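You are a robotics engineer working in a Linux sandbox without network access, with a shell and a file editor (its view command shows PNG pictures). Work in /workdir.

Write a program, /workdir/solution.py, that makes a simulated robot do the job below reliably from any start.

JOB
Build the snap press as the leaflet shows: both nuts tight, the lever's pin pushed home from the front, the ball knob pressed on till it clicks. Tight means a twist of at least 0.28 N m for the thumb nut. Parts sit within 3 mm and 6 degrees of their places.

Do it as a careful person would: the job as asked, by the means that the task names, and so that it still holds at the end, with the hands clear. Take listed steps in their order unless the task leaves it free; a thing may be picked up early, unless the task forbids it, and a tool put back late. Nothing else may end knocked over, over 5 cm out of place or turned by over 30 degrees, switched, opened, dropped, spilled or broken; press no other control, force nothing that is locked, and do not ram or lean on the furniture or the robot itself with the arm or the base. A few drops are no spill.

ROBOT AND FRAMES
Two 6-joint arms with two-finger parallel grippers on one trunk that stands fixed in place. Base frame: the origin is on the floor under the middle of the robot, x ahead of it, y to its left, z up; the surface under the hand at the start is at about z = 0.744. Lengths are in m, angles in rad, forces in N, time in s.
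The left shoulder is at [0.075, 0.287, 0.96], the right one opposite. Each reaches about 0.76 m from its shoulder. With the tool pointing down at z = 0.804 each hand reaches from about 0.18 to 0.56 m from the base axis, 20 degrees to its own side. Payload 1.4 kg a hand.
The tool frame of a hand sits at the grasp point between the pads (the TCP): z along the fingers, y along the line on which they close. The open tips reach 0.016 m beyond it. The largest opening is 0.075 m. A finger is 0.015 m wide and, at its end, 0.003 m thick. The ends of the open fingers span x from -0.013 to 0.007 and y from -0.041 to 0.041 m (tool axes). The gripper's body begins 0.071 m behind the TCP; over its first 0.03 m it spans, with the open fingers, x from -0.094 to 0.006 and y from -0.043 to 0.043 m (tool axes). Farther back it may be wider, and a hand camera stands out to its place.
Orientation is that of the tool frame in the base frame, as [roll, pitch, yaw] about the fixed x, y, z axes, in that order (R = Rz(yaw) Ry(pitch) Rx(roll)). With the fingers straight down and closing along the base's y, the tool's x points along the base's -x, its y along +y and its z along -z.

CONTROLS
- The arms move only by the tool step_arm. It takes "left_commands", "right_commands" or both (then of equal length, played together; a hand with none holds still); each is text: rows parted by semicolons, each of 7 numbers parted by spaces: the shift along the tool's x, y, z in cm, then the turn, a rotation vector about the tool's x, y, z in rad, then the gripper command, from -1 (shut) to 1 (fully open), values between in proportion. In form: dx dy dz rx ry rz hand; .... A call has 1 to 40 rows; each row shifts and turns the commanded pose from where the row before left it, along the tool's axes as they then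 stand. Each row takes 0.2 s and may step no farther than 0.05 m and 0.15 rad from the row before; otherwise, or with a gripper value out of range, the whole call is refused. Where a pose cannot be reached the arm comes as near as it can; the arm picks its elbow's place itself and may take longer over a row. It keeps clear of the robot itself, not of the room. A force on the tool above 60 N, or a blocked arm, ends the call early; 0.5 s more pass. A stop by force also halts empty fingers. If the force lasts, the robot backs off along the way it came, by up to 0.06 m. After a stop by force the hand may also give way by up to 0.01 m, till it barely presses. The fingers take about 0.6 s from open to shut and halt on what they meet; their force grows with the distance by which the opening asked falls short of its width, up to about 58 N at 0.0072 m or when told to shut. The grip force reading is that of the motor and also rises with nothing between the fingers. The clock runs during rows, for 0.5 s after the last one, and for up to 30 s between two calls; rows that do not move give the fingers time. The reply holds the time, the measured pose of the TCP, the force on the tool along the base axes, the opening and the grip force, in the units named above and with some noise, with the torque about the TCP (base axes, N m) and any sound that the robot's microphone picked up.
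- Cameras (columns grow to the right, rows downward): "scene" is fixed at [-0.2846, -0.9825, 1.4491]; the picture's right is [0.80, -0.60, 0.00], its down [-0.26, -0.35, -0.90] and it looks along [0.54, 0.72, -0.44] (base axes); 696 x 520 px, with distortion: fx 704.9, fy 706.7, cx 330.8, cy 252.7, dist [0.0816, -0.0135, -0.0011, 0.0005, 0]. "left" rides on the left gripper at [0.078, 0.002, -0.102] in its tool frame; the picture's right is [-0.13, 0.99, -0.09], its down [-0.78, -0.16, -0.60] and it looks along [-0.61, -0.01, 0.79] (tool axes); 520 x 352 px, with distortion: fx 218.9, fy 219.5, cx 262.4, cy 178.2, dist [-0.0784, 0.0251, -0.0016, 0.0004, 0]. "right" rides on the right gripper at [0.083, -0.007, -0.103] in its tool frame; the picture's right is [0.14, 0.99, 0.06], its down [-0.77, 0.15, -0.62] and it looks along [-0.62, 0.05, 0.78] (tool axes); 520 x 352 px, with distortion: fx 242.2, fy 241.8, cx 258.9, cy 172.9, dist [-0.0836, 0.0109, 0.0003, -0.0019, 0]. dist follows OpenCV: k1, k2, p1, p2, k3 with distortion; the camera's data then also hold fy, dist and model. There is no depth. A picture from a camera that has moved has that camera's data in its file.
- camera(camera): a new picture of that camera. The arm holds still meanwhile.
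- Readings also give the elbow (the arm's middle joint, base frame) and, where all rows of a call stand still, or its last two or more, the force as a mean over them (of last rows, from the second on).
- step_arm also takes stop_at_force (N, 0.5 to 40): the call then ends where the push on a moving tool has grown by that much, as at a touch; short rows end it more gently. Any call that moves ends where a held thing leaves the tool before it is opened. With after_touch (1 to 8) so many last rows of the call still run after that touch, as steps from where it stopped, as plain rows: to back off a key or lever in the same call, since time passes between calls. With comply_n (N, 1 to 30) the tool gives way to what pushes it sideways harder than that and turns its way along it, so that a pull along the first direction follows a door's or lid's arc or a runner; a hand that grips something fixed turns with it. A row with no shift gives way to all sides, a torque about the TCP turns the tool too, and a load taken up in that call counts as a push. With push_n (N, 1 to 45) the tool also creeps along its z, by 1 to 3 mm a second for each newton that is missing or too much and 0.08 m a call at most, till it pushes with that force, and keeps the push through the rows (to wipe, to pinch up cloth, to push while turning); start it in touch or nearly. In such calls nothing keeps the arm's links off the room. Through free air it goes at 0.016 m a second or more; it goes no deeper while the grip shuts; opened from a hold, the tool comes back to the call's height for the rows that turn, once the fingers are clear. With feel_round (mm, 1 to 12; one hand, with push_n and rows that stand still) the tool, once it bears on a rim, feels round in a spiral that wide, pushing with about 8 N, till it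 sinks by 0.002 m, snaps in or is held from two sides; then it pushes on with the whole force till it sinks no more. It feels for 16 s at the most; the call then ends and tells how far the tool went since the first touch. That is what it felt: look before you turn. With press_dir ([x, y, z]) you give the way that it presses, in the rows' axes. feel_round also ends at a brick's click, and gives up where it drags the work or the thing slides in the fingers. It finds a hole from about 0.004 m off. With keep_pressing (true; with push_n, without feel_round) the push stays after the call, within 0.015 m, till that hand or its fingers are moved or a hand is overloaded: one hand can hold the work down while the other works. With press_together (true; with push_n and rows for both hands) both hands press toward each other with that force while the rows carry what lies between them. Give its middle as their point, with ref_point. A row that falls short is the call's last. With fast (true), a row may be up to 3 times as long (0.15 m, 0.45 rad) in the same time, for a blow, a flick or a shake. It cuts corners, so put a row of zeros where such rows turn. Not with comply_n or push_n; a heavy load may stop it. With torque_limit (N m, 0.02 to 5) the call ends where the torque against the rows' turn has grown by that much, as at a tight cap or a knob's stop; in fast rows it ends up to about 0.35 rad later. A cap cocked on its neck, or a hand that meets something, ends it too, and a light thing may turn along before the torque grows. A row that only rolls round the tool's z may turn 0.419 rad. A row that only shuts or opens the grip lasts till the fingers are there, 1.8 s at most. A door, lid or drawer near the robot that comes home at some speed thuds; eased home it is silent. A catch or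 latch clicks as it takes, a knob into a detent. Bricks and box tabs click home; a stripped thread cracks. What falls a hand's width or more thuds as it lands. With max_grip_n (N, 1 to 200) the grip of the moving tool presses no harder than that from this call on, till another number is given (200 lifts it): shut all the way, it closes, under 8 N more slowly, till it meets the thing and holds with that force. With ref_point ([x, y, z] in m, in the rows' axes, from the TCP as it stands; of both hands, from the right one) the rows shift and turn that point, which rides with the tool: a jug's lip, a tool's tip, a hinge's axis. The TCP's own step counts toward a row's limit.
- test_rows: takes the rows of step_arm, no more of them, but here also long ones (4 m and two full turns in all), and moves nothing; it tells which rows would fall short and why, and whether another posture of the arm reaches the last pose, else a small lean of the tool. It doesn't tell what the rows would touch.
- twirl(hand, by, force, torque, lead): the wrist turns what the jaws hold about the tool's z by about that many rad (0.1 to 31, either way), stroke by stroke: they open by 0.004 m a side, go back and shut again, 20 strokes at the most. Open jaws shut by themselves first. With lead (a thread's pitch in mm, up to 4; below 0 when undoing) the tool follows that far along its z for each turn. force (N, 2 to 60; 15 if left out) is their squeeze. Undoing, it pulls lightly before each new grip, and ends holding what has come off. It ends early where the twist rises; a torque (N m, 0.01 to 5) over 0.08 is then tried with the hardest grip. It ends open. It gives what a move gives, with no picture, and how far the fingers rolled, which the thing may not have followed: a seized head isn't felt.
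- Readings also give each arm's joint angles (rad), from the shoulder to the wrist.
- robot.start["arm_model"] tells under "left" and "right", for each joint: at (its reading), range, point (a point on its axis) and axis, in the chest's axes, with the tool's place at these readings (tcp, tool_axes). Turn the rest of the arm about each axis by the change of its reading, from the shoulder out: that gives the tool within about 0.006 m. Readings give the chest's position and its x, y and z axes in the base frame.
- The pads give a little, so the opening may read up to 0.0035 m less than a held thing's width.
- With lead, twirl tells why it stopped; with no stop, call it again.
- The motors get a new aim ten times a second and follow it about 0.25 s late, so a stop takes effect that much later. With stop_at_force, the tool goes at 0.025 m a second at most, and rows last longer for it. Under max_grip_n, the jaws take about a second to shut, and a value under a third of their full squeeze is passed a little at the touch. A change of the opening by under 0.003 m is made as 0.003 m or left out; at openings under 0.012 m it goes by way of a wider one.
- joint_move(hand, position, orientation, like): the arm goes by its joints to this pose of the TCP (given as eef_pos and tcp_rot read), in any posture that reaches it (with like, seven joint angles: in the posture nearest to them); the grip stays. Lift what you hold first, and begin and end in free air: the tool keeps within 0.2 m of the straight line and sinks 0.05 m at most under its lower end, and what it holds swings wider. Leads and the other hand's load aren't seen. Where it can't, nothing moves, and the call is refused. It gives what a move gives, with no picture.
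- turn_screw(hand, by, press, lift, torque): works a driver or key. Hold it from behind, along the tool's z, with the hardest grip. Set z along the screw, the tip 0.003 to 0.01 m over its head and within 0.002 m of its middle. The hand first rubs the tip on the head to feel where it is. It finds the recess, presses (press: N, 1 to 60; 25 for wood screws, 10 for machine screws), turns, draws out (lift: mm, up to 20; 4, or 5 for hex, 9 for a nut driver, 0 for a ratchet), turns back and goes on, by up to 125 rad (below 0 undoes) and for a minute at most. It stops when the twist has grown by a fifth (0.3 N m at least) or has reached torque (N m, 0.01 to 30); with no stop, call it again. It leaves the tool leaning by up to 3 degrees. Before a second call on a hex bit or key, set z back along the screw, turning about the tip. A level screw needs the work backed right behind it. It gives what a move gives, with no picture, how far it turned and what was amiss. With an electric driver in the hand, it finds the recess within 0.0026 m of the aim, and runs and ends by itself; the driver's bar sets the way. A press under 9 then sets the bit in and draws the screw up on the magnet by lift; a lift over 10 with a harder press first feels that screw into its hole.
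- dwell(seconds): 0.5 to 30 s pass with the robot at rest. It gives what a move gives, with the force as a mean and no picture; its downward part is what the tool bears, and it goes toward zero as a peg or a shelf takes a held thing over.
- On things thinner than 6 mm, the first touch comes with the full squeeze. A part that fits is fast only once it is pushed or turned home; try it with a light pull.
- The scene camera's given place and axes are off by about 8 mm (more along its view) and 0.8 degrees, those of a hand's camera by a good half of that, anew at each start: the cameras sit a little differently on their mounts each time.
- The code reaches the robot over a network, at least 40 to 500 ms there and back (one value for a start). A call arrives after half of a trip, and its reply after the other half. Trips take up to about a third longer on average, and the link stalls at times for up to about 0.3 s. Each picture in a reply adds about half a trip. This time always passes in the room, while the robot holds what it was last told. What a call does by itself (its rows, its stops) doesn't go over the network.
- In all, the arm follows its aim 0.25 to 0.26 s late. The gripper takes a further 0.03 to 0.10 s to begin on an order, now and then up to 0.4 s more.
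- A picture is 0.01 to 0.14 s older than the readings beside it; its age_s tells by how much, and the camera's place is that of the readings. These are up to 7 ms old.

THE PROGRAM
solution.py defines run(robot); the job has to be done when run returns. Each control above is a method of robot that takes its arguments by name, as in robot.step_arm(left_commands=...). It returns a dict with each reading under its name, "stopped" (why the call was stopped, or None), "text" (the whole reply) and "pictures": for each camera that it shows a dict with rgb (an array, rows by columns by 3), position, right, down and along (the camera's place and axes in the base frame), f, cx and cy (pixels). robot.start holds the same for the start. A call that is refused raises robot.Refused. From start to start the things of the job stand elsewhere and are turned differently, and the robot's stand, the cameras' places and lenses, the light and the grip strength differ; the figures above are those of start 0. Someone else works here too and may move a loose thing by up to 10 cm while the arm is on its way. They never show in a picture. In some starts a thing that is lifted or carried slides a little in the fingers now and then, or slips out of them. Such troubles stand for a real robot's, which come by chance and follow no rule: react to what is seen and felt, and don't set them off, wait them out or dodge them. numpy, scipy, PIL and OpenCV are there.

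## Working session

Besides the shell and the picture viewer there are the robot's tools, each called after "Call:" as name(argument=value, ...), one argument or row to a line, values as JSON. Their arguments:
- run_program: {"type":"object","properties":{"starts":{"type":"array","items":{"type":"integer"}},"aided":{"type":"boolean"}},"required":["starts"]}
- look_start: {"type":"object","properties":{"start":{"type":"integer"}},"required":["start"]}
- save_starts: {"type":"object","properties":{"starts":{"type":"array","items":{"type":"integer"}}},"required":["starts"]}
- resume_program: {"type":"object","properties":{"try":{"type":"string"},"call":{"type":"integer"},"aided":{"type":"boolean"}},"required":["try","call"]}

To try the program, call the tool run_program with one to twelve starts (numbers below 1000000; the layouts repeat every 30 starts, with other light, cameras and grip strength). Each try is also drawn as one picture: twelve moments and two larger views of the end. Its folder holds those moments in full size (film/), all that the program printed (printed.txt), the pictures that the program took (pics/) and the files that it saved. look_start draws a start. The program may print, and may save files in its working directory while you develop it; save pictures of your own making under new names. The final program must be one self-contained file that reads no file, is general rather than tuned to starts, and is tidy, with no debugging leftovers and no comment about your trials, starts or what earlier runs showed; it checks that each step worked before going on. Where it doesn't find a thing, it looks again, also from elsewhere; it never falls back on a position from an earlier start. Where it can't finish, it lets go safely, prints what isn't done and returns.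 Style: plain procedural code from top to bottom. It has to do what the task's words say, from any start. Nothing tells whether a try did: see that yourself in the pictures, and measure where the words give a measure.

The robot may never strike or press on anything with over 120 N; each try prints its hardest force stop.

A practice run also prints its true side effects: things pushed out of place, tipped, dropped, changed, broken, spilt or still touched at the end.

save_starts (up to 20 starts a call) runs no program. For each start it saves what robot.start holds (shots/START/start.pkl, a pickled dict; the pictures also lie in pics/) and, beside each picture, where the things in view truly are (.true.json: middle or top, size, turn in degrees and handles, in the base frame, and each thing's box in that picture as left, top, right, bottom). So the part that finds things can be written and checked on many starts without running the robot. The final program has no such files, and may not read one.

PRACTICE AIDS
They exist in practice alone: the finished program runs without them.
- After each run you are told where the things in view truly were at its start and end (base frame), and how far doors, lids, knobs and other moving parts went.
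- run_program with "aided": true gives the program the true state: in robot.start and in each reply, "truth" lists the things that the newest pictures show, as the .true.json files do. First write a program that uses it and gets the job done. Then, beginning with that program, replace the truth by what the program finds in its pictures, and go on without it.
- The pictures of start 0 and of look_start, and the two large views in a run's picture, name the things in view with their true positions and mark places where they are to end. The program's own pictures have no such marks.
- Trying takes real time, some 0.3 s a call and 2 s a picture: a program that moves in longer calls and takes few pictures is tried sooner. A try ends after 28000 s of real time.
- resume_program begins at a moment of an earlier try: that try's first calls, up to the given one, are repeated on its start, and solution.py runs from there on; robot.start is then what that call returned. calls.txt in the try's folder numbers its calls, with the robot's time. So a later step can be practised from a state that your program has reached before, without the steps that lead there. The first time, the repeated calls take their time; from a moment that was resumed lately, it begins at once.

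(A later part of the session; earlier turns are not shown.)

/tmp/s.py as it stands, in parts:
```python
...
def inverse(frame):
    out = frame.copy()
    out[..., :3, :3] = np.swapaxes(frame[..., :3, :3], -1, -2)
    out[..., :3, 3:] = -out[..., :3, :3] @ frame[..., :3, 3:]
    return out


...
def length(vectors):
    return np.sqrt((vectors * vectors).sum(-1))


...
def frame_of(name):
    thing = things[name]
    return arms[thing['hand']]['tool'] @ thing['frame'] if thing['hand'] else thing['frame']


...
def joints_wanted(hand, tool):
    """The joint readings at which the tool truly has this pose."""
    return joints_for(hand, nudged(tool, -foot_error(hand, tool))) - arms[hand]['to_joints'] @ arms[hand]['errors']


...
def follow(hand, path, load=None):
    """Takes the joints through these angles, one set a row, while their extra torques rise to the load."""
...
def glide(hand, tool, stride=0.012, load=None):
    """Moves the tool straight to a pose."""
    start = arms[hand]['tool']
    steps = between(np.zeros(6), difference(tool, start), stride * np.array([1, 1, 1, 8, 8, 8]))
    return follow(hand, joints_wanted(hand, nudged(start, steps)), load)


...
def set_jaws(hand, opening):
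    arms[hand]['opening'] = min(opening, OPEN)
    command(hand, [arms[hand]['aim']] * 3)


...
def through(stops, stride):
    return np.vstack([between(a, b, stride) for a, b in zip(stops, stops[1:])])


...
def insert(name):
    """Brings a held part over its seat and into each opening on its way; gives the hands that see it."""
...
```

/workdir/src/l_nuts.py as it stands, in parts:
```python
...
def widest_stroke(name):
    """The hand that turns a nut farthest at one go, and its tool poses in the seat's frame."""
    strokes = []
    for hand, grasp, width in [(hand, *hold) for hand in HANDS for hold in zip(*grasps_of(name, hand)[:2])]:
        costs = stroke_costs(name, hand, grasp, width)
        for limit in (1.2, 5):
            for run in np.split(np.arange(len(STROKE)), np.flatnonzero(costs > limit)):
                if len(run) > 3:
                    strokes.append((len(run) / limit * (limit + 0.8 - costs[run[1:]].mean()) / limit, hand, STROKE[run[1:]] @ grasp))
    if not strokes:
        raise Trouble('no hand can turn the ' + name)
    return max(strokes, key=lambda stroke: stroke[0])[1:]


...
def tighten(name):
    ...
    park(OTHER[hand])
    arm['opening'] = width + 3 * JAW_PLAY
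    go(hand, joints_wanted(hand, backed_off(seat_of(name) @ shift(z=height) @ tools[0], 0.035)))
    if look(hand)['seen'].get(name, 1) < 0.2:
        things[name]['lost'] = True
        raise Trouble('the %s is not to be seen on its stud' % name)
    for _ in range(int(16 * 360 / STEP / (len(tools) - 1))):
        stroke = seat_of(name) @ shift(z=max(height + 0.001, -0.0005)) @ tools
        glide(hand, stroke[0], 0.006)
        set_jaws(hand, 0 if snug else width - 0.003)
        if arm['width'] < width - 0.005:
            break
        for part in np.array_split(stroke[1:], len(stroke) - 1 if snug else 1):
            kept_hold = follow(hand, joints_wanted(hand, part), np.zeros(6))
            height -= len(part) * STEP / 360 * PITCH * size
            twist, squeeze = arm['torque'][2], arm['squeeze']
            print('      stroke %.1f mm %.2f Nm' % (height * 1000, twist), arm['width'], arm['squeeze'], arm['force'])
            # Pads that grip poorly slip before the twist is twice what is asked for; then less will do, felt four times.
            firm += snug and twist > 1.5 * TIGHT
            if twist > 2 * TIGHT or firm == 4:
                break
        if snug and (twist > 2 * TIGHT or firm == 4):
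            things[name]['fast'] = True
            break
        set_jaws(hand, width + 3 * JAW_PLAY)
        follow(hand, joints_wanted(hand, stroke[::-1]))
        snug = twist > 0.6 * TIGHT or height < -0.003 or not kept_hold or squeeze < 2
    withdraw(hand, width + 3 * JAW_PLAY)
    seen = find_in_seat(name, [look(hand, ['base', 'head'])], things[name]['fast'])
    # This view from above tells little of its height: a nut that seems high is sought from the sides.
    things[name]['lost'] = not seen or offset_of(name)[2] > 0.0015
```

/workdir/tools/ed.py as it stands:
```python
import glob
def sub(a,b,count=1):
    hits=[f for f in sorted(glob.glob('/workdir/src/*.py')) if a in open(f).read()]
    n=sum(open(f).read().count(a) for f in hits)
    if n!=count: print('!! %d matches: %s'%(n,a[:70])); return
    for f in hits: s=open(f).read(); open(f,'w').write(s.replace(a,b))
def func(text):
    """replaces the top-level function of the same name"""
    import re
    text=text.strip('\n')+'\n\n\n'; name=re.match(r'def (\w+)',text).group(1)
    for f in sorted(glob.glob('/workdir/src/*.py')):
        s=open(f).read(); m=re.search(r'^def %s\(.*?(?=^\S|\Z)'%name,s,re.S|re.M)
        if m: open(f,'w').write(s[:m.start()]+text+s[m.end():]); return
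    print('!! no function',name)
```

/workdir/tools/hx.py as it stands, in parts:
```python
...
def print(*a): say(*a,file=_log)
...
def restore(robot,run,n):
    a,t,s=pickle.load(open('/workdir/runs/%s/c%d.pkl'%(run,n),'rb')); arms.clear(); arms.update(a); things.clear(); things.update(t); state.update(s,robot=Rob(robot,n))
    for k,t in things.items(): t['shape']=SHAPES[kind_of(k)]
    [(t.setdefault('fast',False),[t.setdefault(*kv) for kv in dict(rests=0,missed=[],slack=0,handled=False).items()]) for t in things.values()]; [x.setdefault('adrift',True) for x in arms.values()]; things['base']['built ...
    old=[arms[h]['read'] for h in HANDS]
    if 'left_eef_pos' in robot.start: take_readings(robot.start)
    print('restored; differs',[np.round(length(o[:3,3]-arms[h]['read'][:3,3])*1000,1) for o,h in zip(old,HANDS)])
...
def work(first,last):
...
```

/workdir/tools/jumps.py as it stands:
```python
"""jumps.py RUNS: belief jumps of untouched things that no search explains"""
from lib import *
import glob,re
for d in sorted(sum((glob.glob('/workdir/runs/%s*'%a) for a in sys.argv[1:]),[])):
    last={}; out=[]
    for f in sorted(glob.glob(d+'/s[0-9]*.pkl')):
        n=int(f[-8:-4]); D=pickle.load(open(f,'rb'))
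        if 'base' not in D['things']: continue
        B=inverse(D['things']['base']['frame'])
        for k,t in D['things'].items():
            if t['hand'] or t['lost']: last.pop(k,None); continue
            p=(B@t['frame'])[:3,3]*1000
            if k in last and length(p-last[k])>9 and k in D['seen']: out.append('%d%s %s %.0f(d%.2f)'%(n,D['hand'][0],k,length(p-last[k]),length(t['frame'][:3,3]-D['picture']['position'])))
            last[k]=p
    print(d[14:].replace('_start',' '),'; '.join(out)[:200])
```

```bash
cd /workdir; cat src/j_handling.py
```

```text
# ---------------------------------------------------------------- taking and setting down

LEVER_PLAY = doubt_of(0, 0, 1.5, 1.5)
DRAWN_BY = {'die table': [(0, 0, 10)], 'fence': [(0, 28, 27), (0, -28, 27)]}


def widest_opening(hand, tool, least):
    """How far the fingers can open at a pose without coming close to anything."""
    openings = np.minimum(least + np.arange(0, 0.017, 0.002), OPEN)
    gaps = np.hstack([gaps_of(hand, np.tile(joints_wanted(hand, backed_off(tool, distance)), (len(openings), 1)), openings)[0]
                      for distance in (0, 0.02, 0.035)])
    return openings[(gaps > np.minimum(gaps[0], 0.008) - 0.0005).all(1).cumprod().sum() - 1]


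def close_in(hand, tool, tolerance):
    """Glides to a pose, and again while the fingers stand to one side of it."""
    for _ in range(4):
        glide(hand, tool, 0.005)
        if abs((tool - arms[hand]['tool'])[:3, 3] @ tool[:3, 1]) < tolerance:
            break


def first_view(hand, tool):
    """A posture some way behind a grasp in which the arm keeps clear of the room."""
    shifts = RANDOM.normal(size=(60, 3)) * np.linspace(0, 0.03, 60)[:, None]
    views = within_reach(joints_wanted(hand, pose(shifts) @ backed_off(tool, 0.09)))
    gaps = gaps_of(hand, views, arms[hand]['opening'])[0].min(1)
    return views[np.argmax(np.minimum(gaps, 0.016) - 0.1 * length(shifts))]


def approach(name, hand, grasp, opening):
    """Brings the fingers to a thing, looking on the way whether it is still there."""
    arm, loose, shots = arms[hand], not things[name]['hand'], []
    if loose:
        park(OTHER[hand])
    arm['opening'] = min(opening + 0.02, OPEN)
    for distance, least in ((0.09, 0.4), (0.035, 0.35), (0.005, 0.25)):
        tool = frame_of(name) @ grasp
        if distance > 0.05:
            go(hand, first_view(hand, tool))
        elif distance > 0.01:
            arm['opening'] = opening and widest_opening(hand, tool, opening)
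            go(hand, joints_wanted(hand, backed_off(tool, distance)))
        else:
            for stage in (0.024, 0.014, distance):
                close_in(hand, backed_off(tool, stage), (arm['opening'] - opening) / 4 + 0.0015)
        shots.append(look(hand))
        missing = shots[-1]['seen'].get(name, 1) <= least - 0.08 * (kind_of(name) in FAINT)
        if missing or loose and turn_if_reversed(name, shots):
            things[name]['lost'] = loose and (missing or not confirm(name, shots))
            glide(hand, backed_off(arm['tool'], max(0.035 - distance, 0)), 0.008)
            raise Trouble('the %s is not where it was' % name)
    for _ in range(3):
        if length((frame_of(name) @ grasp - arm['tool'])[:3, 3]) > 0.002:
            glide(hand, frame_of(name) @ grasp, 0.003)


def withdraw(hand, opening):
    set_jaws(hand, opening)
    glide(hand, backed_off(arms[hand]['tool'], 0.035), 0.008)


def grip(name, hold):
    hand, grasp, width = hold['hand'], hold['grasp'], hold['width']
    arm, thing = arms[hand], things[name]
    set_jaws(hand, 0)
    print('grip', name, hand, 'w %.1f %.1f s %.3f' % (width * 1000, arm['width'] * 1000, things[name]['size']), ((frame_of(name) @ hold['entry'] - arm['tool'])[:3, 3] * 1000).round(1))
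    if not -0.004 < arm['width'] - width < 0.002:
        withdraw(hand, hold['opening'])
        thing['lost'] = not thing['hand']
        thing['missed'].append(frame_of(name) @ hold['entry'])
        raise Trouble('the fingers missed the ' + name)
    if name == 'die table' and abs(arm['width'] - 0.052 * thing['size']) < 0.002:
        fuse(slopes_of(name)[6:], np.log([(arm['width'] + 0.00085) / 0.052 / thing['size']]), 0.002)
    slopes = tool_slopes(hand, frame_of(name)[:3, 3])
    slopes[:6], slopes[6] = 0, slopes_of(name)[6]
    miss = difference(inverse(arm['tool']) @ frame_of(name) @ hold['entry'], pose()) * (1, 0, 1, 0, 1, 0)
    believe(name, arm['tool'] @ nudged(pose(), miss) @ inverse(grasp), thing['size'], slopes, np.array([1, 0.4, 1, 10, 20, 10, 0]) * MM, hand)


def follow_slide(name, shots):
    """Fits a held thing to pictures; where it fits badly, tries whether it has slid or turned in the fingers."""
    before, shares = snapshot(), shares_of(name, shots)
    if min(shares, default=1) <= 0.4 and name != 'pin':
        guesses = [(max(np.mean(shares) + 0.1, 0.46) + 0.08 * is_engaged(name), snapshot())]
        for x, z, angle in RANDOM.normal(size=(50, 3)) * (0.002, 0.002, 16):
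            recall(before)
            things[name]['frame'] = shift(x, 0, PAD + z) @ turn(EY, angle) @ shift(z=-PAD) @ things[name]['frame']
            loosen(name, np.array([2, 0.3, 2, 10, 70, 10, 0]) * MM)
            guesses.append((sum(shares_of(name, shots)[:len(shares)]) / len(shares) - abs(angle) / 1000, snapshot()))
        print('slid?', name, np.round(shares, 2), np.round([guesses[0][0], max(guess[0] for guess in guesses[1:])], 2))
        recall(max(guesses, key=lambda guess: guess[0])[1])


def watch(name, hands):
    """Looks how a held thing sits in the fingers and by the press."""
    thing, held = things[name], things[name]['frame']
    if name == 'knob':
        loosen('lever', LEVER_PLAY)
    shots = [look(hand, built()) for hand in hands]
    loosen(name, doubt_of(0.05, 0.05, 0.1, 0.1))
    follow_slide(name, sorted(shots, key=lambda shot: shot['hand'] != thing['hand']))
    if name == 'pin':
        # These views tell where the end of its head is, but not how it is turned.
        thing['frame'] = pose((thing['frame'] - held)[:3] @ (0, 0, 0.013, 1)) @ held
    if abs(difference(thing['frame'], held)[4]) > 10 * DEG:
        raise Trouble('the %s has turned in the fingers' % name)
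    if not is_engaged(name) and turn_if_reversed(name, shots):
        raise Trouble('the %s lies the other way round' % name)


def shaft_evidence(shot, frame):
    """How straight the stripes of light and shade run along the pin's shaft, if the pin has this frame; 0 where it does not show."""
    size, head = things['pin']['size'], things['pin']['shape']['solids'][:1]
    pixels, shown = sightings(shot, apply(frame, np.outer(np.arange(-25, -2), EZ) * size * MM), all_bodies(['pin']) + [(head, frame, size)])
    course, radius = pixels[-1] - pixels[0], 0.0045 / length((frame - shot['camera'])[:3, 3]) * shot['f'] + 1
    span = length(course) * shown.mean()
    if span < 5:
        return 0
    across = np.outer(np.arange(-radius, radius, 0.5), unit(course)[::-1] * (1, -1))
    slopes = np.diff(sample(shot['image'], pixels[shown, None] + across, cv2.INTER_CUBIC)[..., 0])
    return ((slopes.mean(0) ** 2).sum() / ((slopes ** 2).mean(0).sum() + 10) - 0.35) * min(span / 15, 1)


def has_turned(pin):
    """Shows the pin from the side to the other hand's camera, before several backgrounds, to see whether it has turned."""
    hand, held, angles = things[pin]['hand'], things[pin]['frame'], np.r_[0, np.arange(11, 136), -np.arange(11, 136)]
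    middle, rises = pose(held[:3] @ (0, 0, 0.007, 1)), np.linspace(0, 0.024, 9)
    holds, evidence = middle @ turn(EY, angles) @ inverse(middle) @ held, 0.65 * (angles == 0) - np.abs(angles) / 200
    views = within_reach(joints_wanted(hand, shift(z=rises / 2) @ backed_off(arms[hand]['tool'], rises[:, None])))
    farthest = np.cumprod(gaps_to_room(*arm_beads(hand, views[1:], arms[hand]['width'])).min(1) > 0.0065).sum()
    for view in views[[farthest, farthest // 2, 0]]:
        arrive(hand, view)
        shot = look(OTHER[hand], built())
        evidence += [shaft_evidence(shot, frame) for frame in arms[hand]['tool'] @ holds]
    print('shaft', angles[evidence.argmax()], evidence[0].round(2), evidence[1:].max().round(2), angles[1 + evidence[1:].argmax()])
    things[pin]['frame'] = holds[evidence.argmax()]
    return evidence.argmax() > 0


def pick_up(name, hold):
    hand = hold['hand']
    print('pick', name, hand, round(hold['cost'], 1), 'skew %.0f' % (length(difference(hold['entry'], hold['grasp'])[3:]) / DEG))
    if np.isinf(hold['cost']):
        raise Trouble('no grasp reaches the ' + name)
    approach(name, hand, hold['entry'], hold['opening'])
    lift, things[name]['handled'] = lift_for(name), True
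    grip(name, hold)
    glide(hand, pose(lift) @ arms[hand]['tool'], 0.005, np.zeros(6))
    watch(name, [hand])


def let_go(name, hands):
    """Opens the hand and draws it back; gives what the hands see then."""
    hand = things[name]['hand']
    believe(name, frame_of(name), things[name]['size'], slopes_of(name), doubt_of(1, 1, 1.5, 1.5))
    glide(hand, arms[hand]['tool'], load=np.zeros(6))
    withdraw(hand, arms[hand]['width'] + 2 * JAW_PLAY)
    return [look(hand, [other for other in present() if other != name]) for hand in hands]


def put_down(name, frame):
    hand = things[name]['hand']
    park(OTHER[hand])
    go(hand, joints_wanted(hand, tool_for(name, shift(z=0.02) @ frame)))
    watch(name, [hand])
    for height in (0.008, -0.003):
        glide(hand, tool_for(name, shift(z=height) @ frame), 0.004, np.zeros(6))
    shots = let_go(name, [hand])
    things[name]['rests'] += 1
    believe(name, frame, things[name]['size'], slopes_of('base', frame[:3, 3]), doubt_of(3, 0.5, 1, 3))
    confirm(name, shots)


def tool_for(name, frame):
    return frame @ inverse(things[name]['frame'])


def lowered_as_held(name, places):
    """For a part that cannot be stood up as it is held: the frame in which it comes nearest to the table at one of these places."""
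    hand, opening = things[name]['hand'], arms[things[name]['hand']]['width'] + 2 * JAW_PLAY
    which, yaws, pitches = grid(range(len(places)), (-60, -30, 0, 30, 60), (0, 20, 40))
    tools = pointing(yaws, pitches)
    part, (centres, radii) = thing_beads(name, tools @ things[name]['frame'])[0], gripper_beads(hand, opening)
    lowest = np.minimum(part[..., 2].min(1), (apply(tools, centres)[..., 2] - 2 * np.minimum(radii, 0.015)).min(1) - 0.002)
    spots = thing_beads(name, places[which])[0].mean(1) - part.mean(1)
    tools = shift(*spots.T[:2], table_height() - lowest) @ tools
    costs = cost_of(name, hand, tools, np.full(len(tools), opening), 0.02 * EZ) + 50 * (part[..., 2].mean(1) - lowest)
    costs -= 100 * gaps_to_room(*thing_beads(name, tools @ things[name]['frame']), [name], floor=False).min(1)
    if np.isinf(costs).all():
        raise Trouble('there is no room for the ' + name)
    return tools[costs.argmin()] @ things[name]['frame']


def set_aside(name, limit=np.inf):
    """Sets a held part down where it is best taken up again, unless that costs more than a limit."""
    hand, held, choices = things[name]['hand'], things[name]['frame'], [(1000, None)]
    if is_engaged(name):
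        draw_back(name)
    for enough in (4, 5, 7, 10, 30):
        _, places, onward = onward_costs(name, True)
        # If the fingertips meet the table first, the part is let go just above it.
        for height, toll in ((0, 0), (0.003, 1)):
            costs, tools = costs_at(name, hand, shift(z=height) @ places, 0.02 * EZ, inverse(held)[None], np.array([arms[hand]['width']]))
            choices += zip(costs[:, 0] + toll + np.minimum(onward, 100), shift(z=-height) @ tools[:, 0] @ held)
        cost, frame = min(choices, key=lambda choice: choice[0])
        if cost < enough:
            break
    print('aside', name, round(cost, 1))
    if cost < limit:
        put_down(name, lowered_as_held(name, places) if frame is None else frame)
    return cost < limit


def empty_hands(keep):
    for name in reversed(SEATS):
        if things[name]['hand'] and name not in keep:
            set_aside(name)


def hand_over(name, limit):
    """Passes a held part to the other hand, if they can meet and it costs less than a limit."""
    giver = things[name]['hand']
    empty_hands([name])
    offer, hold = meeting(name, min(limit, 1000))
    if hold:
        park(hold['hand'])
        go(giver, offer)
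        watch(name, [giver])
        approach(name, hold['hand'], hold['entry'], hold['opening'])
        grip(name, hold)
        withdraw(giver, arms[giver]['width'] + 2 * JAW_PLAY)
        watch(name, [hold['hand'], giver])
    return bool(hold)


def ready_for_seat(name, good):
    """Whether the held thing can reach its seat; if not, it is set down or handed over for a better grasp."""
    hand, grasp = things[name]['hand'], inverse(things[name]['frame'])
    (cost,), (tool,) = costs_at_seat(name, hand, grasp[None], np.array([arms[hand]['width']]), 1.6 * things[name]['slack'])
    print('carry', name, round(cost, 1), round(things[name]['slack'], 2))
    if cost > good and (set_aside(name, min(2 * cost, PASSING + 2 * good))
                        or 2 * cost > PASSING and (hand_over(name, 2 * cost - PASSING / 2) or set_aside(name, 2 * cost))):
        return False
    things[name]['frame'] = inverse(tool) @ seat_of(name)
    return True


def draw_near(name):
    """Draws a part that no grasp reaches towards the robot, with the shut fingertips in one of its holes."""
    frame, count = frame_of(name), 4000
    hand = min(HANDS, key=lambda hand: length(frame[:3, 3] - FOOT[hand]))
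    outward = unit((frame[:3, 3] - FOOT[hand]) * (1, 1, 0))
    yaws, pitches, rolls, swerves, spans = RANDOM.uniform((-50, 15, -100, -70, 0.02), (50, 70, 100, 70, 0.08), (count, 5)).T
    holes = apply(frame, np.array(DRAWN_BY[name]) * things[name]['size'] * MM)
    tools = pointing(np.arctan2(outward[1], outward[0]) / DEG + yaws, pitches, rolls)
    tools = pose(RANDOM.choice(holes, count)) @ tools @ shift(-0.005 * np.cos(rolls * DEG), 0, -0.016)
    pulls = apply(turn(EZ, swerves), -outward[None])[:, 0] * spans[:, None]
    costs = cost_of(name, hand, tools, np.zeros(count), pulls) + np.abs(rolls) / 100 + 40 * pulls @ outward
    costs[np.abs(pulls @ frame[:3, 0]) > (0.25 if name == 'fence' else 1) * spans] = np.inf
    room = [gaps_to_room(*thing_beads(name, pose(pulls * part) @ frame), [name], floor=False).min(1) for part in (0, 0.5, 1)]
    costs[np.minimum(*room[1:]) < np.minimum(room[0], 0.012)] = np.inf
    best = costs.argmin()
    print('draw', name, round(costs[best], 1), np.round([yaws[best], pitches[best], rolls[best]]), (pulls[best] * 1000).round())
    if np.isfinite(costs[best]):
        approach(name, hand, inverse(frame) @ shift(z=0.006) @ tools[best], 0)
        start = frame_of(name) @ inverse(frame) @ tools[best]
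        for part in (0, 0.5, 1):
            glide(hand, pose(part * pulls[best]) @ start, 0.004, torques_for(hand, start[:3, 3], -2.5 * EZ))
        glide(hand, shift(z=0.03) @ arms[hand]['tool'], 0.006, np.zeros(6))
        things[name].update(frame=pose(pulls[best]) @ frame, lost=True)


def gap_between(name, frames, other):
    (centres, radii), size = thing_beads(name, frames), things[other]['size'] * MM
    return (distance_to(things[other]['shape']['solids'], apply(inverse(frame_of(other)), centres) / size) * size - radii).min()


def move_away(name):
    hold = hold_for(name, aside=True)
    if hold['cost'] < 30:
        pick_up(name, hold)
        set_aside(name)


def uncover(name):
    """Moves the head, which is large enough to hide a part, so that the part is next sought where the head lay."""
    if 'head' in present() and not things['head']['built']:
        things[name]['frame'] = frame_of('head')
        move_away('head')


def clear_around(name, margin):
    """Sets aside the parts that lie on the base, or nearer than a margin to the way by which a part is lifted."""
    for other in SEATS:
        if other != name and other in present() and not things[other]['built'] and not things[other]['hand'] and not is_engaged(other):
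            lifted = shift(z=np.arange(4, 21, 4) * MM) @ frame_of(name)
            on_base = gap_between(other, shift(z=-0.005) @ frame_of(other), 'base') < -0.0015
            if on_base or gap_between(name, lifted, other) < margin and kind_of(other) not in ON_PEGS:
                move_away(other)


def hold_for(name, aside=False):
    """Finds a good hold on a part; failing that, looks closer, makes room round the part and draws it nearer."""
    for remedy in range(6):
        if remedy == 2:
            empty_hands([])
        if things[name]['lost'] or remedy == 1:
            seek(name)
        if things[name]['lost']:
            empty_hands([])
            uncover(name)
            raise Trouble('the %s is not to be seen' % name)
        if not aside and not is_engaged(name):
            clear_around(name, 0.04 if remedy == 2 else -0.001)
        hold = choose_grasp(name, aside)
        far = name in DRAWN_BY and min(length(frame_of(name)[:2, 3] - at[:2]) for at in FOOT.values()) > 0.54
        if hold['cost'] < (30 if remedy > 3 or remedy and not far else 8):
            break
        if 2 <= remedy < 5 and far:
            draw_near(name)
    return hold


def take(name):
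    """Gets a part into a hand in such a way that it can go to its seat."""
    things[name]['slack'] = slack_for(name)
    for good in (2.5, 4, 5, 7, 12, 30):
        if not things[name]['hand']:
            pick_up(name, hold_for(name))
        if is_engaged(name) or ready_for_seat(name, good):
            return
    raise Trouble('the %s does not come to hand' % name)
```

```bash
cd /workdir; grep -n -A8 "^def through\|^def between" src/*.py | cut -d- -f3- | head -30; cat src/m_job.py
```

```text
src/g_clear.py:87:def between(start, end, stride):
    count = int(np.max(np.abs(end - start) / stride)) + 1
    return start + np.outer(np.arange(1, count + 1) / count, end - start)


src/g_clear.py:92:def through(stops, stride):
    return np.vstack([between(a, b, stride) for a, b in zip(stops, stops[1:])])


def narrowest(hand, joints):
    return gaps_of(hand, joints, max(arms[hand]['width'], arms[hand]['opening']))[0].min(1)


def lack_and_cost(hand, stops, ends, needed):
# ---------------------------------------------------------------- the job


def set_in(name):
    take(name)
    hands = insert(name)
    sink(name, 0, 8)
    move_part(name, offset_of(name) - 0.002 * EZ, force=-2 * EZ)
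    watch(name, hands)
    if np.max(np.abs(offset_of(name) + 0.002 * EZ) - (0.004, 0.004, 0.006)) > 0 and len(things[name]['tried']) % 3:
        draw_back(name)
        raise Trouble('the %s does not go home' % name)
    find_in_seat(name, let_go(name, hands))


def screw_on(name):
    if things[name]['hand'] or things[name]['lost'] or not is_engaged(name):
        take(name)
        hand, grasp = things[name]['hand'], inverse(things[name]['frame'])
        costs = np.convolve(np.minimum(stroke_costs(name, hand, grasp, arms[hand]['width']), 50), (1, 2, 4, 4, 3, 3, 3, 1, 1)[::-1], 'valid')
        things[name]['frame'] = inverse(STROKE[costs.argmin() + 2] @ grasp)
        if not find_in_seat(name, let_go(name, insert(name))):
            raise Trouble('the %s is not to be seen on its stud' % name)
    tighten(name)


def bed_down(lever, hands):
    """Pushes the lever onto the floor of the clevis and against its end wall, where the holes are in line."""
    for push in (1.5, 3, 5):
        move_part(lever, (0, 0.005, 0.012), force=np.zeros(3))
        move_part(lever, (0, 0.005, -0.001), force=-push * EZ)
        sink(lever, 0.001, 4)
        move_part(lever, (0, -0.003, -0.001), force=(0, -push - 0.5, -1))
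        watch(lever, hands)
        print('   place', rel(lever).round(1))
        if (np.abs(offset_of(lever)) < (0.004, 0.004, 0.003)).all():
            return
    draw_back(lever)
    raise Trouble('the lever does not go home')


def is_guided(pin):
    """Whether the pin keeps its place while it is nudged to every side."""
    depth = offset_of(pin) * EZ
    places = [move_part(pin, depth, force=2 * push)[:2] for push in (EX, -EX, EY, -EY, np.zeros(3))]
    print('   guided', (np.ptp(places, axis=0) * 1000).round(1))
    return np.ptp(places, axis=0).max() < 0.009


def hinge(lever, pin):
    """One hand holds the lever in the clevis while the other pushes the pin home."""
    if not (length(offset_of(lever) / (2, 1, 1)) < 0.0065 and is_engaged(pin) and offset_of(pin)[2] < 0.015):
        if is_engaged(pin):
            take(pin)
            draw_back(pin)
        take(lever)
        bed_down(lever, HANDS if is_engaged(lever) and things[pin]['hand'] else insert(lever))
        take(pin)
        if not things[lever]['hand']:
            raise Trouble('the lever had to be set aside for the pin')
        insert(pin)
    take(pin)
    for most in (28, 34):
        press_in(pin, -0.01, most)
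        move_part(pin, offset_of(pin) * EZ, force=np.zeros(3))
        if not is_guided(pin):
            draw_back(pin)
            raise Trouble('the pin is beside its hole')
        watch(pin, HANDS)
        print('   pressed', rel(pin).round(1))
        if offset_of(pin)[2] > 0.015 or not is_engaged(pin):
            raise Trouble('the pin does not pass the lever')
        if offset_of(pin)[2] < 0.0012:
            break
    shots = sum((let_go(name, [things[name]['hand']]) for name in (pin, lever) if things[name]['hand']), [])
    # The pin may have slid back in the fingers; only a view from above tells how deep it sits.
    further = shots.copy()
    look_at(pin, thing_beads(pin, seat_of(pin))[0], 0.12, further, 0.9)
    find_in_seat(pin, further[-1:])
    find_in_seat(lever, shots)


def bore_evidence(shot, frames):
    """How much a picture speaks for each frame of the knob, by a dark spot where its bore would be; 0 where it does not show."""
    seen_as = inverse(shot['camera']) @ frames
    points = apply(seen_as, np.vstack([radius * spokes(0, EZ) for radius in (0.003, 0.007)]))
    pixels = points[..., :2] / points[..., 2:] * shot['f'] + CANVAS / 2
    bore, rim = np.split(np.log(np.maximum(sample(shot['rgb'], pixels)[..., 0], 0) + 5), 2, 1)
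    hidden = depth_behind(shot['camera'][:3, 3], frames[:, :3, 3], shot['grippers'], 3) > 0
    facing = (unit(seen_as[:, :3, 3]) * seen_as[:, :3, 2]).sum(1) > 0.35
    return (np.percentile(rim, 25, 1) - np.percentile(bore, 75, 1) - 0.15) * (facing & ~hidden & sample(shot['valid'], pixels).all(1))


def find_bore(name):
    """Shows a knob that may have rolled to the other hand's camera, till its bore is seen."""
    hand, thing = things[name]['hand'], things[name]
    turns = scaled(shift(z=13.8) @ pose(rotvec=Rotation.random(6000, 0).as_rotvec()) @ shift(z=-13.8), thing['size'])
    evidence = bore_evidence(look(hand), frame_of(name) @ turns)
    for roll in (90, -90, 0, 60, -60):
        if evidence.max() > 0.2:
            break
        park(OTHER[hand])
        go(hand, joints_for(hand, shift(0.42, 0, 1.04) @ pointing(-50 * np.sign(FOOT[hand][1]), 85, roll)))
        if face(OTHER[hand], (frame_of(name) @ turns[np.argsort(-evidence)[:600]] @ shift(z=-0.003))[:, :3, 3], 0.13):
            evidence += bore_evidence(look(OTHER[hand]), frame_of(name) @ turns)
    print('bore', evidence.max().round(2), np.round(np.arccos(turns[evidence.argmax(), 2, 2]) / DEG), (evidence == 0).mean().round(2))
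    thing['frame'] = thing['frame'] @ turns[(evidence + 0.03 * turns[:, 2, 2]).argmax()]
    loosen(name, doubt_of(1, 1, 4, 4))


def knob_swing():
    return (inverse(seat_of('lever')) @ frame_of('knob'))[0, 3]


def press_on(name):
    """Presses the knob on till it clicks, and leaves the lever in the middle of its sideways play."""
    if things[name]['handled'] and not is_engaged(name):
        if not things[name]['hand']:
            pick_up(name, hold_for(name))
        find_bore(name)
    take(name)
    hand, hands = things[name]['hand'], insert(name)
    clicked = press_in(name, -0.012, 44) and things[name]['fast']
    move_part(name, offset_of(name) * EZ, force=np.zeros(3))
    if not clicked:
        draw_back(name)
        raise Trouble('the knob does not click')
    aim = arms[hand]['tool']
    for _ in range(6):
        watch(name, hands)
        print('   swing %.1f' % (knob_swing() * 1000))
        if abs(knob_swing()) < 0.001:
            break
        aim = seat_of('lever') @ turn(EZ, np.clip(0.25 * knob_swing() / MM, -1, 1)) @ inverse(seat_of('lever')) @ aim
        glide(hand, aim, 0.004, np.zeros(6))
    loosen('lever', LEVER_PLAY)
    find_in_seat(name, let_go(name, hands))


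def is_done(name):
    thing = things[name]
    seated = not thing['lost'] and not thing['hand'] and is_engaged(name) and offset_of(name)[2] < (0.0025 if kind_of(name) == 'nut' else 0.002)
    return seated and (thing['fast'] or kind_of(name) not in ('nut', 'knob')) and (name != 'knob' or abs(knob_swing()) < 0.0025)


def carry_out(step, *names):
    """Repeats a step, now and then with a fresh grasp, till its parts are seen in their seats."""
    for attempt in range(14):
        try:
            empty_hands(names)
            for name in names:
                if attempt % 4 == 3 and things[name]['hand'] and not is_engaged(name):
                    set_aside(name, 30)
            for other in SEATS:
                if things[other]['lost']:
                    seek(other)
            if all(map(is_done, names)):
                for name in names:
                    print('DONE', name, rel(name).round(1))
                    believe_on(name, *SEATS[name][:2], doubt_of(0.3, 0.3, 2, 2) if name == 'lever' else doubt_of(0.3, 0.3, 0.3, 0.3))
                    things[name]['built'] = True
                return
            step(*names)
        except Trouble as trouble:
            print('Trying again:', trouble)
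    raise Trouble('the %s cannot be fitted' % names[-1])


def stand_clear(hand):
    for _ in range(3):
        try:
            for name in held_by(hand):
                if is_engaged(name):
                    let_go(name, [])
                else:
                    set_aside(name)
            park(hand)
            return
        except (Trouble, state['robot'].Refused) as trouble:
            print('The %s hand is not clear yet: %s' % (hand, trouble))


STEPS = [(set_in, name) for name in list(SEATS)[:8]] + [(screw_on, 'nut 1'), (screw_on, 'nut 2'), (hinge, 'lever', 'pin'), (press_on, 'knob')]


def run(robot):
    begin(robot)
    try:
        survey()
        for step in STEPS:
            carry_out(*step)
        print('The press is built.')
    except (Trouble, robot.Refused) as trouble:
        print('Stopped:', trouble)
        print('Not fitted:', ', '.join(name for name in SEATS if not things.get(name, {}).get('built')))
    if 'base' in things:
        stand_clear('right')
        stand_clear('left')
```

```bash
cd /workdir/tools; python - <<'E'
from ed import *
sub("""    for _ in range(3):
        if length((frame_of(name) @ grasp - arm['tool'])[:3, 3]) > 0.002:
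            glide(hand, frame_of(name) @ grasp, 0.003)
""","""    settle(hand, frame_of(name) @ grasp)
""")
sub("""def first_view(hand, tool):""","""def settle(hand, tool):
    \"\"\"Glides to a pose, and again while the tool stands off it in any direction.\"\"\"
    for _ in range(3):
        if length((tool - arms[hand]['tool'])[:3, 3]) > 0.002:
            glide(hand, tool, 0.003)


def first_view(hand, tool):""")
sub("""        glide(hand, stroke[0], 0.006)
        set_jaws(hand, 0 if snug else width - 0.003)
        if arm['width'] < width - 0.005:
            break
""","""        settle(hand, stroke[0])
        print('      at', ((inverse(stroke[0]) @ arm['tool'])[:3, 3] * 1000).round(1), (arm['bias'] * 1000).round())
        set_jaws(hand, 0 if snug else width - 0.003)
        if not -0.005 < arm['width'] - width < 0.002:
            things[name]['missed'].append(stroke[0])
            break
""")
sub("""        follow(hand, joints_wanted(hand, stroke[::-1]))
""","""        follow(hand, through(joints_wanted(hand, stroke[::-1]), STRIDE), np.zeros(6))
""")
sub("""    \"\"\"The hand that turns a nut farthest at one go, and its tool poses in the seat's frame.\"\"\"""",
"""    \"\"\"The hand that turns a nut farthest at one go, and its tool poses in the seat's frame; after a miss they begin later.\"\"\"""")
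sub("""    return max(strokes, key=lambda stroke: stroke[0])[1:]
""","""    _, hand, tools = max(strokes, key=lambda stroke: stroke[0])
    return hand, tools[len(things[name]['missed']) % 3 * len(tools) // 4:]
""")
E
cd /workdir; cat > solution.py <<'E'
import sys; sys.path.insert(0,'/workdir/tools')
from hx import *
def run(robot):
    restore(robot,'058_start154',443); work(8,10)
E
```

```text
(no output)
```

Call:
resume_program(
  try="058_start154",
  call=443,
)

```text
start 154: the program ran to its end; ended at 1346 s after 292 calls; force stops 0; side effects: the hand isn't clear of press nut1; picture: runs/060_start154/film.png
truly, at the start (base frame, m): die table middle [0.772, 0.32, 0.738], turned 53.0 degrees; edge fence middle [0.624, -0.344, 0.744], turned 57.0 degrees; lower die middle [0.554, -0.257, 0.765], turned -144.0 degrees; return spring middle [0.45, -0.207, 0.778], turned -99.0 degrees; return spring middle [0.432, -0.314, 0.778], turned -99.0 degrees; guide bar middle [0.429, 0.3, 0.755], turned -91.0 degrees; ram middle [0.545, -0.369, 0.783], turned 31.0 degrees; press head middle [0.466, 0.158, 0.77], turned 82.0 degrees; press lever middle [0.517, 0.281, 0.758], turned 141.0 degrees; pivot pin middle [0.55, -0.313, 0.759], turned -89.0 degrees; thumb nut middle [0.441, -0.261, 0.76], turned 59.0 degrees; thumb nut middle [0.424, -0.367, 0.76], turned 101.0 degrees; ball knob middle [0.371, -0.185, 0.746], turned -110.0 degrees; peg board middle [0.437, -0.287, 0.745], turned -99.0 degrees; pin rack middle [0.55, -0.313, 0.748], turned -94.0 degrees; tension disc middle [0.43, -0.508, 0.758], turned -119.0 degrees
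truly, at the end (base frame, m): die table middle [0.518, -0.038, 0.755], turned 86.0 degrees; edge fence middle [0.556, -0.04, 0.761], turned 85.0 degrees; lower die middle [0.519, -0.038, 0.761], turned -147.0 degrees; return spring middle [0.524, 0.029, 0.772], turned -51.0 degrees; return spring middle [0.513, -0.105, 0.772], turned 130.0 degrees; guide bar middle [0.518, -0.038, 0.802], turned 85.0 degrees; ram middle [0.519, -0.038, 0.825], turned 60.0 degrees; press head middle [0.519, -0.039, 0.859], turned -95.0 degrees; press lever middle [0.517, 0.281, 0.758], turned 84.0 degrees; pivot pin middle [0.549, -0.313, 0.759], turned -89.0 degrees; thumb nut middle [0.524, 0.029, 0.851], turned -159.0 degrees; thumb nut middle [0.513, -0.105, 0.851], turned -53.0 degrees; ball knob middle [0.371, -0.185, 0.746], turned -110.0 degrees; leaflet middle [0.729, -0.055, 0.873], turned -95.0 degrees; peg board middle [0.437, -0.287, 0.745], turned -99.0 degrees; pin rack middle [0.549, -0.313, 0.748], turned -94.0 degrees
431
```

```bash
cd /workdir; grep -v '^       \[' runs/060_start154/log.txt | grep -v look | sed 's/  */ /g' | awk '/^ at/{printf "%s |",$0;next}{print}' | cut -c1-130
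```

```text
restored; differs [np.float64(0.2), np.float64(0.1)]
CHECKPOINT 443 8 nut 1 t=669
pick nut 1 right 0.3 skew 0
grip nut 1 right w 26.8 25.9 s 0.957 [ 1.1 -0.9 0.4]
carry nut 1 0.1 0.0
entered nut 1 1
confirm nut 1 [0.61 0.75] [ 0. 0.3 7. -0.2 0.6 0. ]
tighten nut 1 left 20 38 7.0
 at [-4. -0.1 -2.1] [-3. -6. 3. -3. -0. -2.] | stroke 6.5 mm -0.07 Nm 0.0256 19.0 [-0.5 0.6 -0.3]
 at [ 0.2 -0.3 -1.7] [-3. -6. 5. -4. 1. -2.] | stroke 6.0 mm 0.03 Nm 0.0254 14.7 [ 3.5 -0.3 1.3]
 at [ 0.2 -1.3 -1.3] [-3. -6. 5. -4. 1. -2.] | stroke 5.5 mm 0.06 Nm 0.0259 19.7 [-1. -0.2 0.7]
 at [-0.1 -0.5 -1.8] [-3. -6. 5. -4. 1. -2.] | stroke 5.1 mm 0.01 Nm 0.0259 18.8 [-0.9 0.7 0.6]
 at [ 0. -0.6 -1.9] [-2. -4. 4. -3. 2. -3.] | stroke 4.6 mm 0.01 Nm 0.0254 14.1 [0. 0. 0.]
 at [-1. -0.2 -1.6] [-2. -3. 4. -3. 2. -3.] | stroke 4.1 mm 0.05 Nm 0.0257 19.3 [-0.9 1.1 0.7]
 at [-0.8 -0.2 -0.9] [-2. -3. 4. -3. 2. -3.] | stroke 3.6 mm 0.03 Nm 0.026 19.5 [0.6 0.1 0.1]
 at [-1.4 -0.2 -0.9] [-2. -3. 4. -3. 2. -3.] | stroke 3.2 mm 0.00 Nm 0.0256 18.4 [-0.9 0.2 0.6]
 at [-1.5 -0.1 -1.2] [-2. -3. 4. -3. 2. -3.] | stroke 2.7 mm 0.05 Nm 0.0256 15.4 [-0.1 0.6 -0.6]
 at [-1.6 0.1 -0.1] [-2. -3. 4. -3. 2. -3.] | stroke 2.2 mm 0.05 Nm 0.0259 19.0 [-0.9 1.4 0.1]
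 at [-1.2 0.3 -0.7] [-2. -3. 4. -3. 2. -3.] | stroke 1.8 mm 0.06 Nm 0.0259 19.3 [-0.4 -1. -0.4]
 at [-1.2 -0.4 -0.2] [-2. -3. 4. -3. 2. -3.] | stroke 1.3 mm -0.02 Nm 0.0254 15.0 [-1.6 -0.3 0.2]
 at [0.4 1. 0.5] [-2. -4. 5. -5. 3. -4.] | stroke 0.8 mm 0.01 Nm 0.0258 19.3 [ 0.9 -1.2 -1.4]
 at [-0. 1. 0.9] [-3. -4. 6. -6. 2. -3.] | stroke 0.3 mm 0.07 Nm 0.026 19.1 [-1.1 1. 0.8]
 at [-0.2 0.9 0.6] [-3. -5. 8. -9. 1. -3.] | stroke -0.1 mm 0.23 Nm 0.0254 20.2 [-1. 1. -0.7]
 at [-0.7 0.8 -1.2] [ -3. -6. 10. -11. 1. -3.] | stroke -0.2 mm 0.66 Nm 0.0252 50.7 [ 1.3 -4.7 1.5]
confirm nut 1 [0.6] [-0.4 0.6 -0.2 -1.2 0.1 -0. ]
DONE nut 1 [-0.4 0.6 -0.2 -1.2 0.1 -0. ]
CHECKPOINT 572 9 nut 2 t=985
pick nut 2 right 0.2 skew 0
grip nut 2 right w 26.8 25.9 s 0.957 [-3.2 1. -0.9]
carry nut 2 0.1 0.01
entered nut 2 1
confirm nut 2 [0.51 0.56] [-0.3 0.4 6. 0.6 2.5 0. ]
tighten nut 2 right 14 45 6.0
 at [1.1 1.3 0.8] [ -3. -3. -13. 3. 1. -4.] | stroke 5.7 mm 0.03 Nm 0.0257 19.4 [ 1.7 -0.2 -3. ]
 at [-1.2 -1.8 -1.6] [ -3. 0. -13. 7. 2. -4.] | stroke 5.4 mm 0.03 Nm 0.0254 14.3 [-1.9 -0.8 0.2]
 at [0.3 0.7 0.7] [ -3. -0. -12. 6. 2. -4.] | stroke 5.1 mm 0.04 Nm 0.026 19.7 [ 0. -1.1 -2. ]
 at [-0.2 -1.9 -0.5] [ -3. -1. -10. 6. 1. -4.] | stroke 4.7 mm 0.03 Nm 0.026 19.1 [-2.4 -1.2 0.6]
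 at [ 0.1 0. -0.3] [ -3. -2. -10. 5. 2. -4.] | stroke 4.4 mm 0.05 Nm 0.0256 19.1 [-0.9 -1.4 -0.5]
 at [-0.1 -0.3 -1.4] [-3. -3. -8. 3. 2. -4.] | stroke 4.1 mm 0.03 Nm 0.0254 14.8 [-0.8 -0.7 0.8]
 at [ 0.9 0.3 -0.3] [-2. -4. -6. 2. 2. -3.] | stroke 3.8 mm 0.06 Nm 0.0259 19.3 [-0.6 -1.6 0.8]
 at [ 0.6 -1.8 -0.2] [-2. -6. -4. -0. 3. -3.] | stroke 3.4 mm 0.03 Nm 0.0262 24.0 [ 0.9 -0.2 -2.1]
 at [0.9 0.3 0. ] [-2. -7. -2. -2. 3. -2.] | stroke 3.1 mm 0.01 Nm 0.0257 18.7 [-0.4 -1. -0.4]
 at [-0.1 -0.3 0.2] [-2. -8. -1. -3. 3. -1.] | stroke 2.8 mm 0.08 Nm 0.0257 16.3 [ 1.7 0.4 -0.3]
 at [-0.6 -1.1 -1.5] [-2. -7. -0. -3. 3. 0.] | stroke 2.5 mm -0.02 Nm 0.0256 18.5 [-2.2 -1.1 0.2]
 at [ 0.6 -0.2 0.1] [-2. -8. 2. -4. 3. -0.] | stroke 2.2 mm 0.03 Nm 0.0262 24.0 [ 2.6 1.3 -2.9]
 at [-1.1 -0.7 -0. ] [-3. -8. 3. -4. 4. -2.] | stroke 1.8 mm 0.04 Nm 0.0259 18.5 [0.8 0.5 0. ]
 at [-0.9 -1.8 0.3] [-3. -8. 3. -4. 4. -2.] | stroke 1.5 mm 0.05 Nm 0.0254 19.3 [ 1. 0.3 -1.3]
 at [-0.7 -0.4 -0.9] [-3. -8. 3. -3. 3. -4.] | stroke 1.2 mm 0.05 Nm 0.0254 15.3 [-1. 0. 0.5]
 at [-0.7 -0.8 0.7] [-3. -8. 3. -3. 3. -4.] | stroke 0.9 mm -0.02 Nm 0.0258 18.5 [ 0.3 -0.2 -1.2]
 at [ 0.3 -1.3 1. ] [-3. -8. 3. -3. 3. -4.] | stroke 0.5 mm 0.02 Nm 0.0262 19.9 [-1.1 0.4 0. ]
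 at [-0.3 -1. 1.3] [-3. -8. 3. -3. 3. -4.] | stroke 0.2 mm 0.03 Nm 0.0256 20.0 [ 0.4 0.5 -0.8]
 at [ 0.3 -0.5 0.4] [-3. -7. 1. -1. 5. -4.] | stroke -0.1 mm 0.05 Nm 0.0256 19.3 [-0.4 -0.3 0. ]
 at [ 0.5 -0.5 0.9] [-4. -5. -1. 1. 6. -5.] | stroke -0.4 mm 0.08 Nm 0.0258 23.0 [ 1.4 0.1 -0.3]
 at [ 0. -0.6 0.6] [-4. -4. -3. 3. 6. -6.] | stroke -0.8 mm 0.26 Nm 0.0259 22.9 [-0.3 -2.1 0. ]
 at [ 0.4 -0. 0.8] [-4. -4. -3. 3. 6. -6.] | stroke -0.8 mm 0.70 Nm 0.0259 51.4 [7.1 0.8 2.5]
confirm nut 2 [0.46] [-0.5 -0.1 0.6 -0.3 -0.6 0.1]
DONE nut 2 [-0.5 -0.1 0.6 -0.3 -0.6 0.1]
CHECKPOINT 735 end t=1345
```

```bash
cd /workdir; for d in runs/058_start*; do echo "== ${d:5}"; grep -v '^       \[' $d/log.txt | awk '/look/{l=$2;next}{print l+0,$0}' | grep -E "Trying|heard|stopped|aside|draw " | grep -v "left the tool" | sed 's/  */ /g; s/Trying again: //' | cut -c1-70 | tr '\n' ';'; echo; done; cd tools; python - 058 < jumps.py
```

```text
== 058_start144
46 aside head 2.9;58 the die table is not where it was;71 draw die table -2.3 [-9. 52. 48.] [-77. -17. 0.];108 aside die table 4.0;219 aside fence 3.3;891 aside lever 5.5;1128 [1143] heard: snap;
== 058_start145
27 draw die table -0.0 [-27. 52. -96.] [-41. 23. 0.];60 aside die table 3.9;159 aside fence 3.3;805 the pin is not where it was;938 [948] heard: snap;
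== 058_start146
33 aside die table 4.0;53 aside die table 4.0;149 aside fence 3.4;719 aside lever 4.2;856 [871] heard: snap;
== 058_start148
55 aside head 3.0;67 the die table is not where it was;120 the lower die is not where it was;713 aside lever 5.2;871 [891] heard: snap;
== 058_start151
53 aside head 2.5;75 aside die table 4.7;172 draw fence -0.8 [-3. 48. 62.] [-69. -30. 0.];192 draw fence -0.2 [-17. 55. 56.] [-30. -23. 0.];228 aside fence 1000;244 aside fence 3.0;958 the pin slipped out;1035 [1061] stopped in row 3 (right hand): the arm was blocked (hand o;1105 [1118] heard: snap;
== 058_start154
27 draw die table -1.9 [ 5. 55. 42.] [-75. -3. 0.];61 aside die table 4.3;382 aside head 2.7;
== 058_start155
56 aside die table 4.0;816 [831] heard: snap;
== 058_start157
44 aside die table 3.8;44 the die table slipped out;64 aside die table 3.6;173 aside fence 3.0;414 aside head 3.1;931 [944] heard: snap;
== 058_start159
41 aside die table 4.1;140 aside fence 3.2;162 aside fence 3.2;414 aside head 3.7;997 the knob does not go in;1114 the knob does not go in;1241 the knob does not go in;1241 aside knob 3.1;1298 [1312] heard: snap;
== 058_start161
548 the nut 2 has turned in the fingers;595 the nut 2 has turned in the fingers;631 the nut 2 has turned in the fingers;631 aside nut 2 2.2;674 the nut 2 has turned in the fingers;865 the lever slipped out;895 aside lever 101.0;913 aside lever 8.5;1067 [1079] heard: snap;
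== 058_start164
729 the pin is not where it was;854 [866] heard: snap;
== 058_start166
33 aside die table 3.9;33 the die table slipped out;255 the spring 2 has turned in the fingers;812 [827] heard: snap;
058 144 
058 145 
058 146 
058 148 
058 151 
058 154 
058 155 
058 157 
058 159 
058 161 
058 164 
058 166 
```

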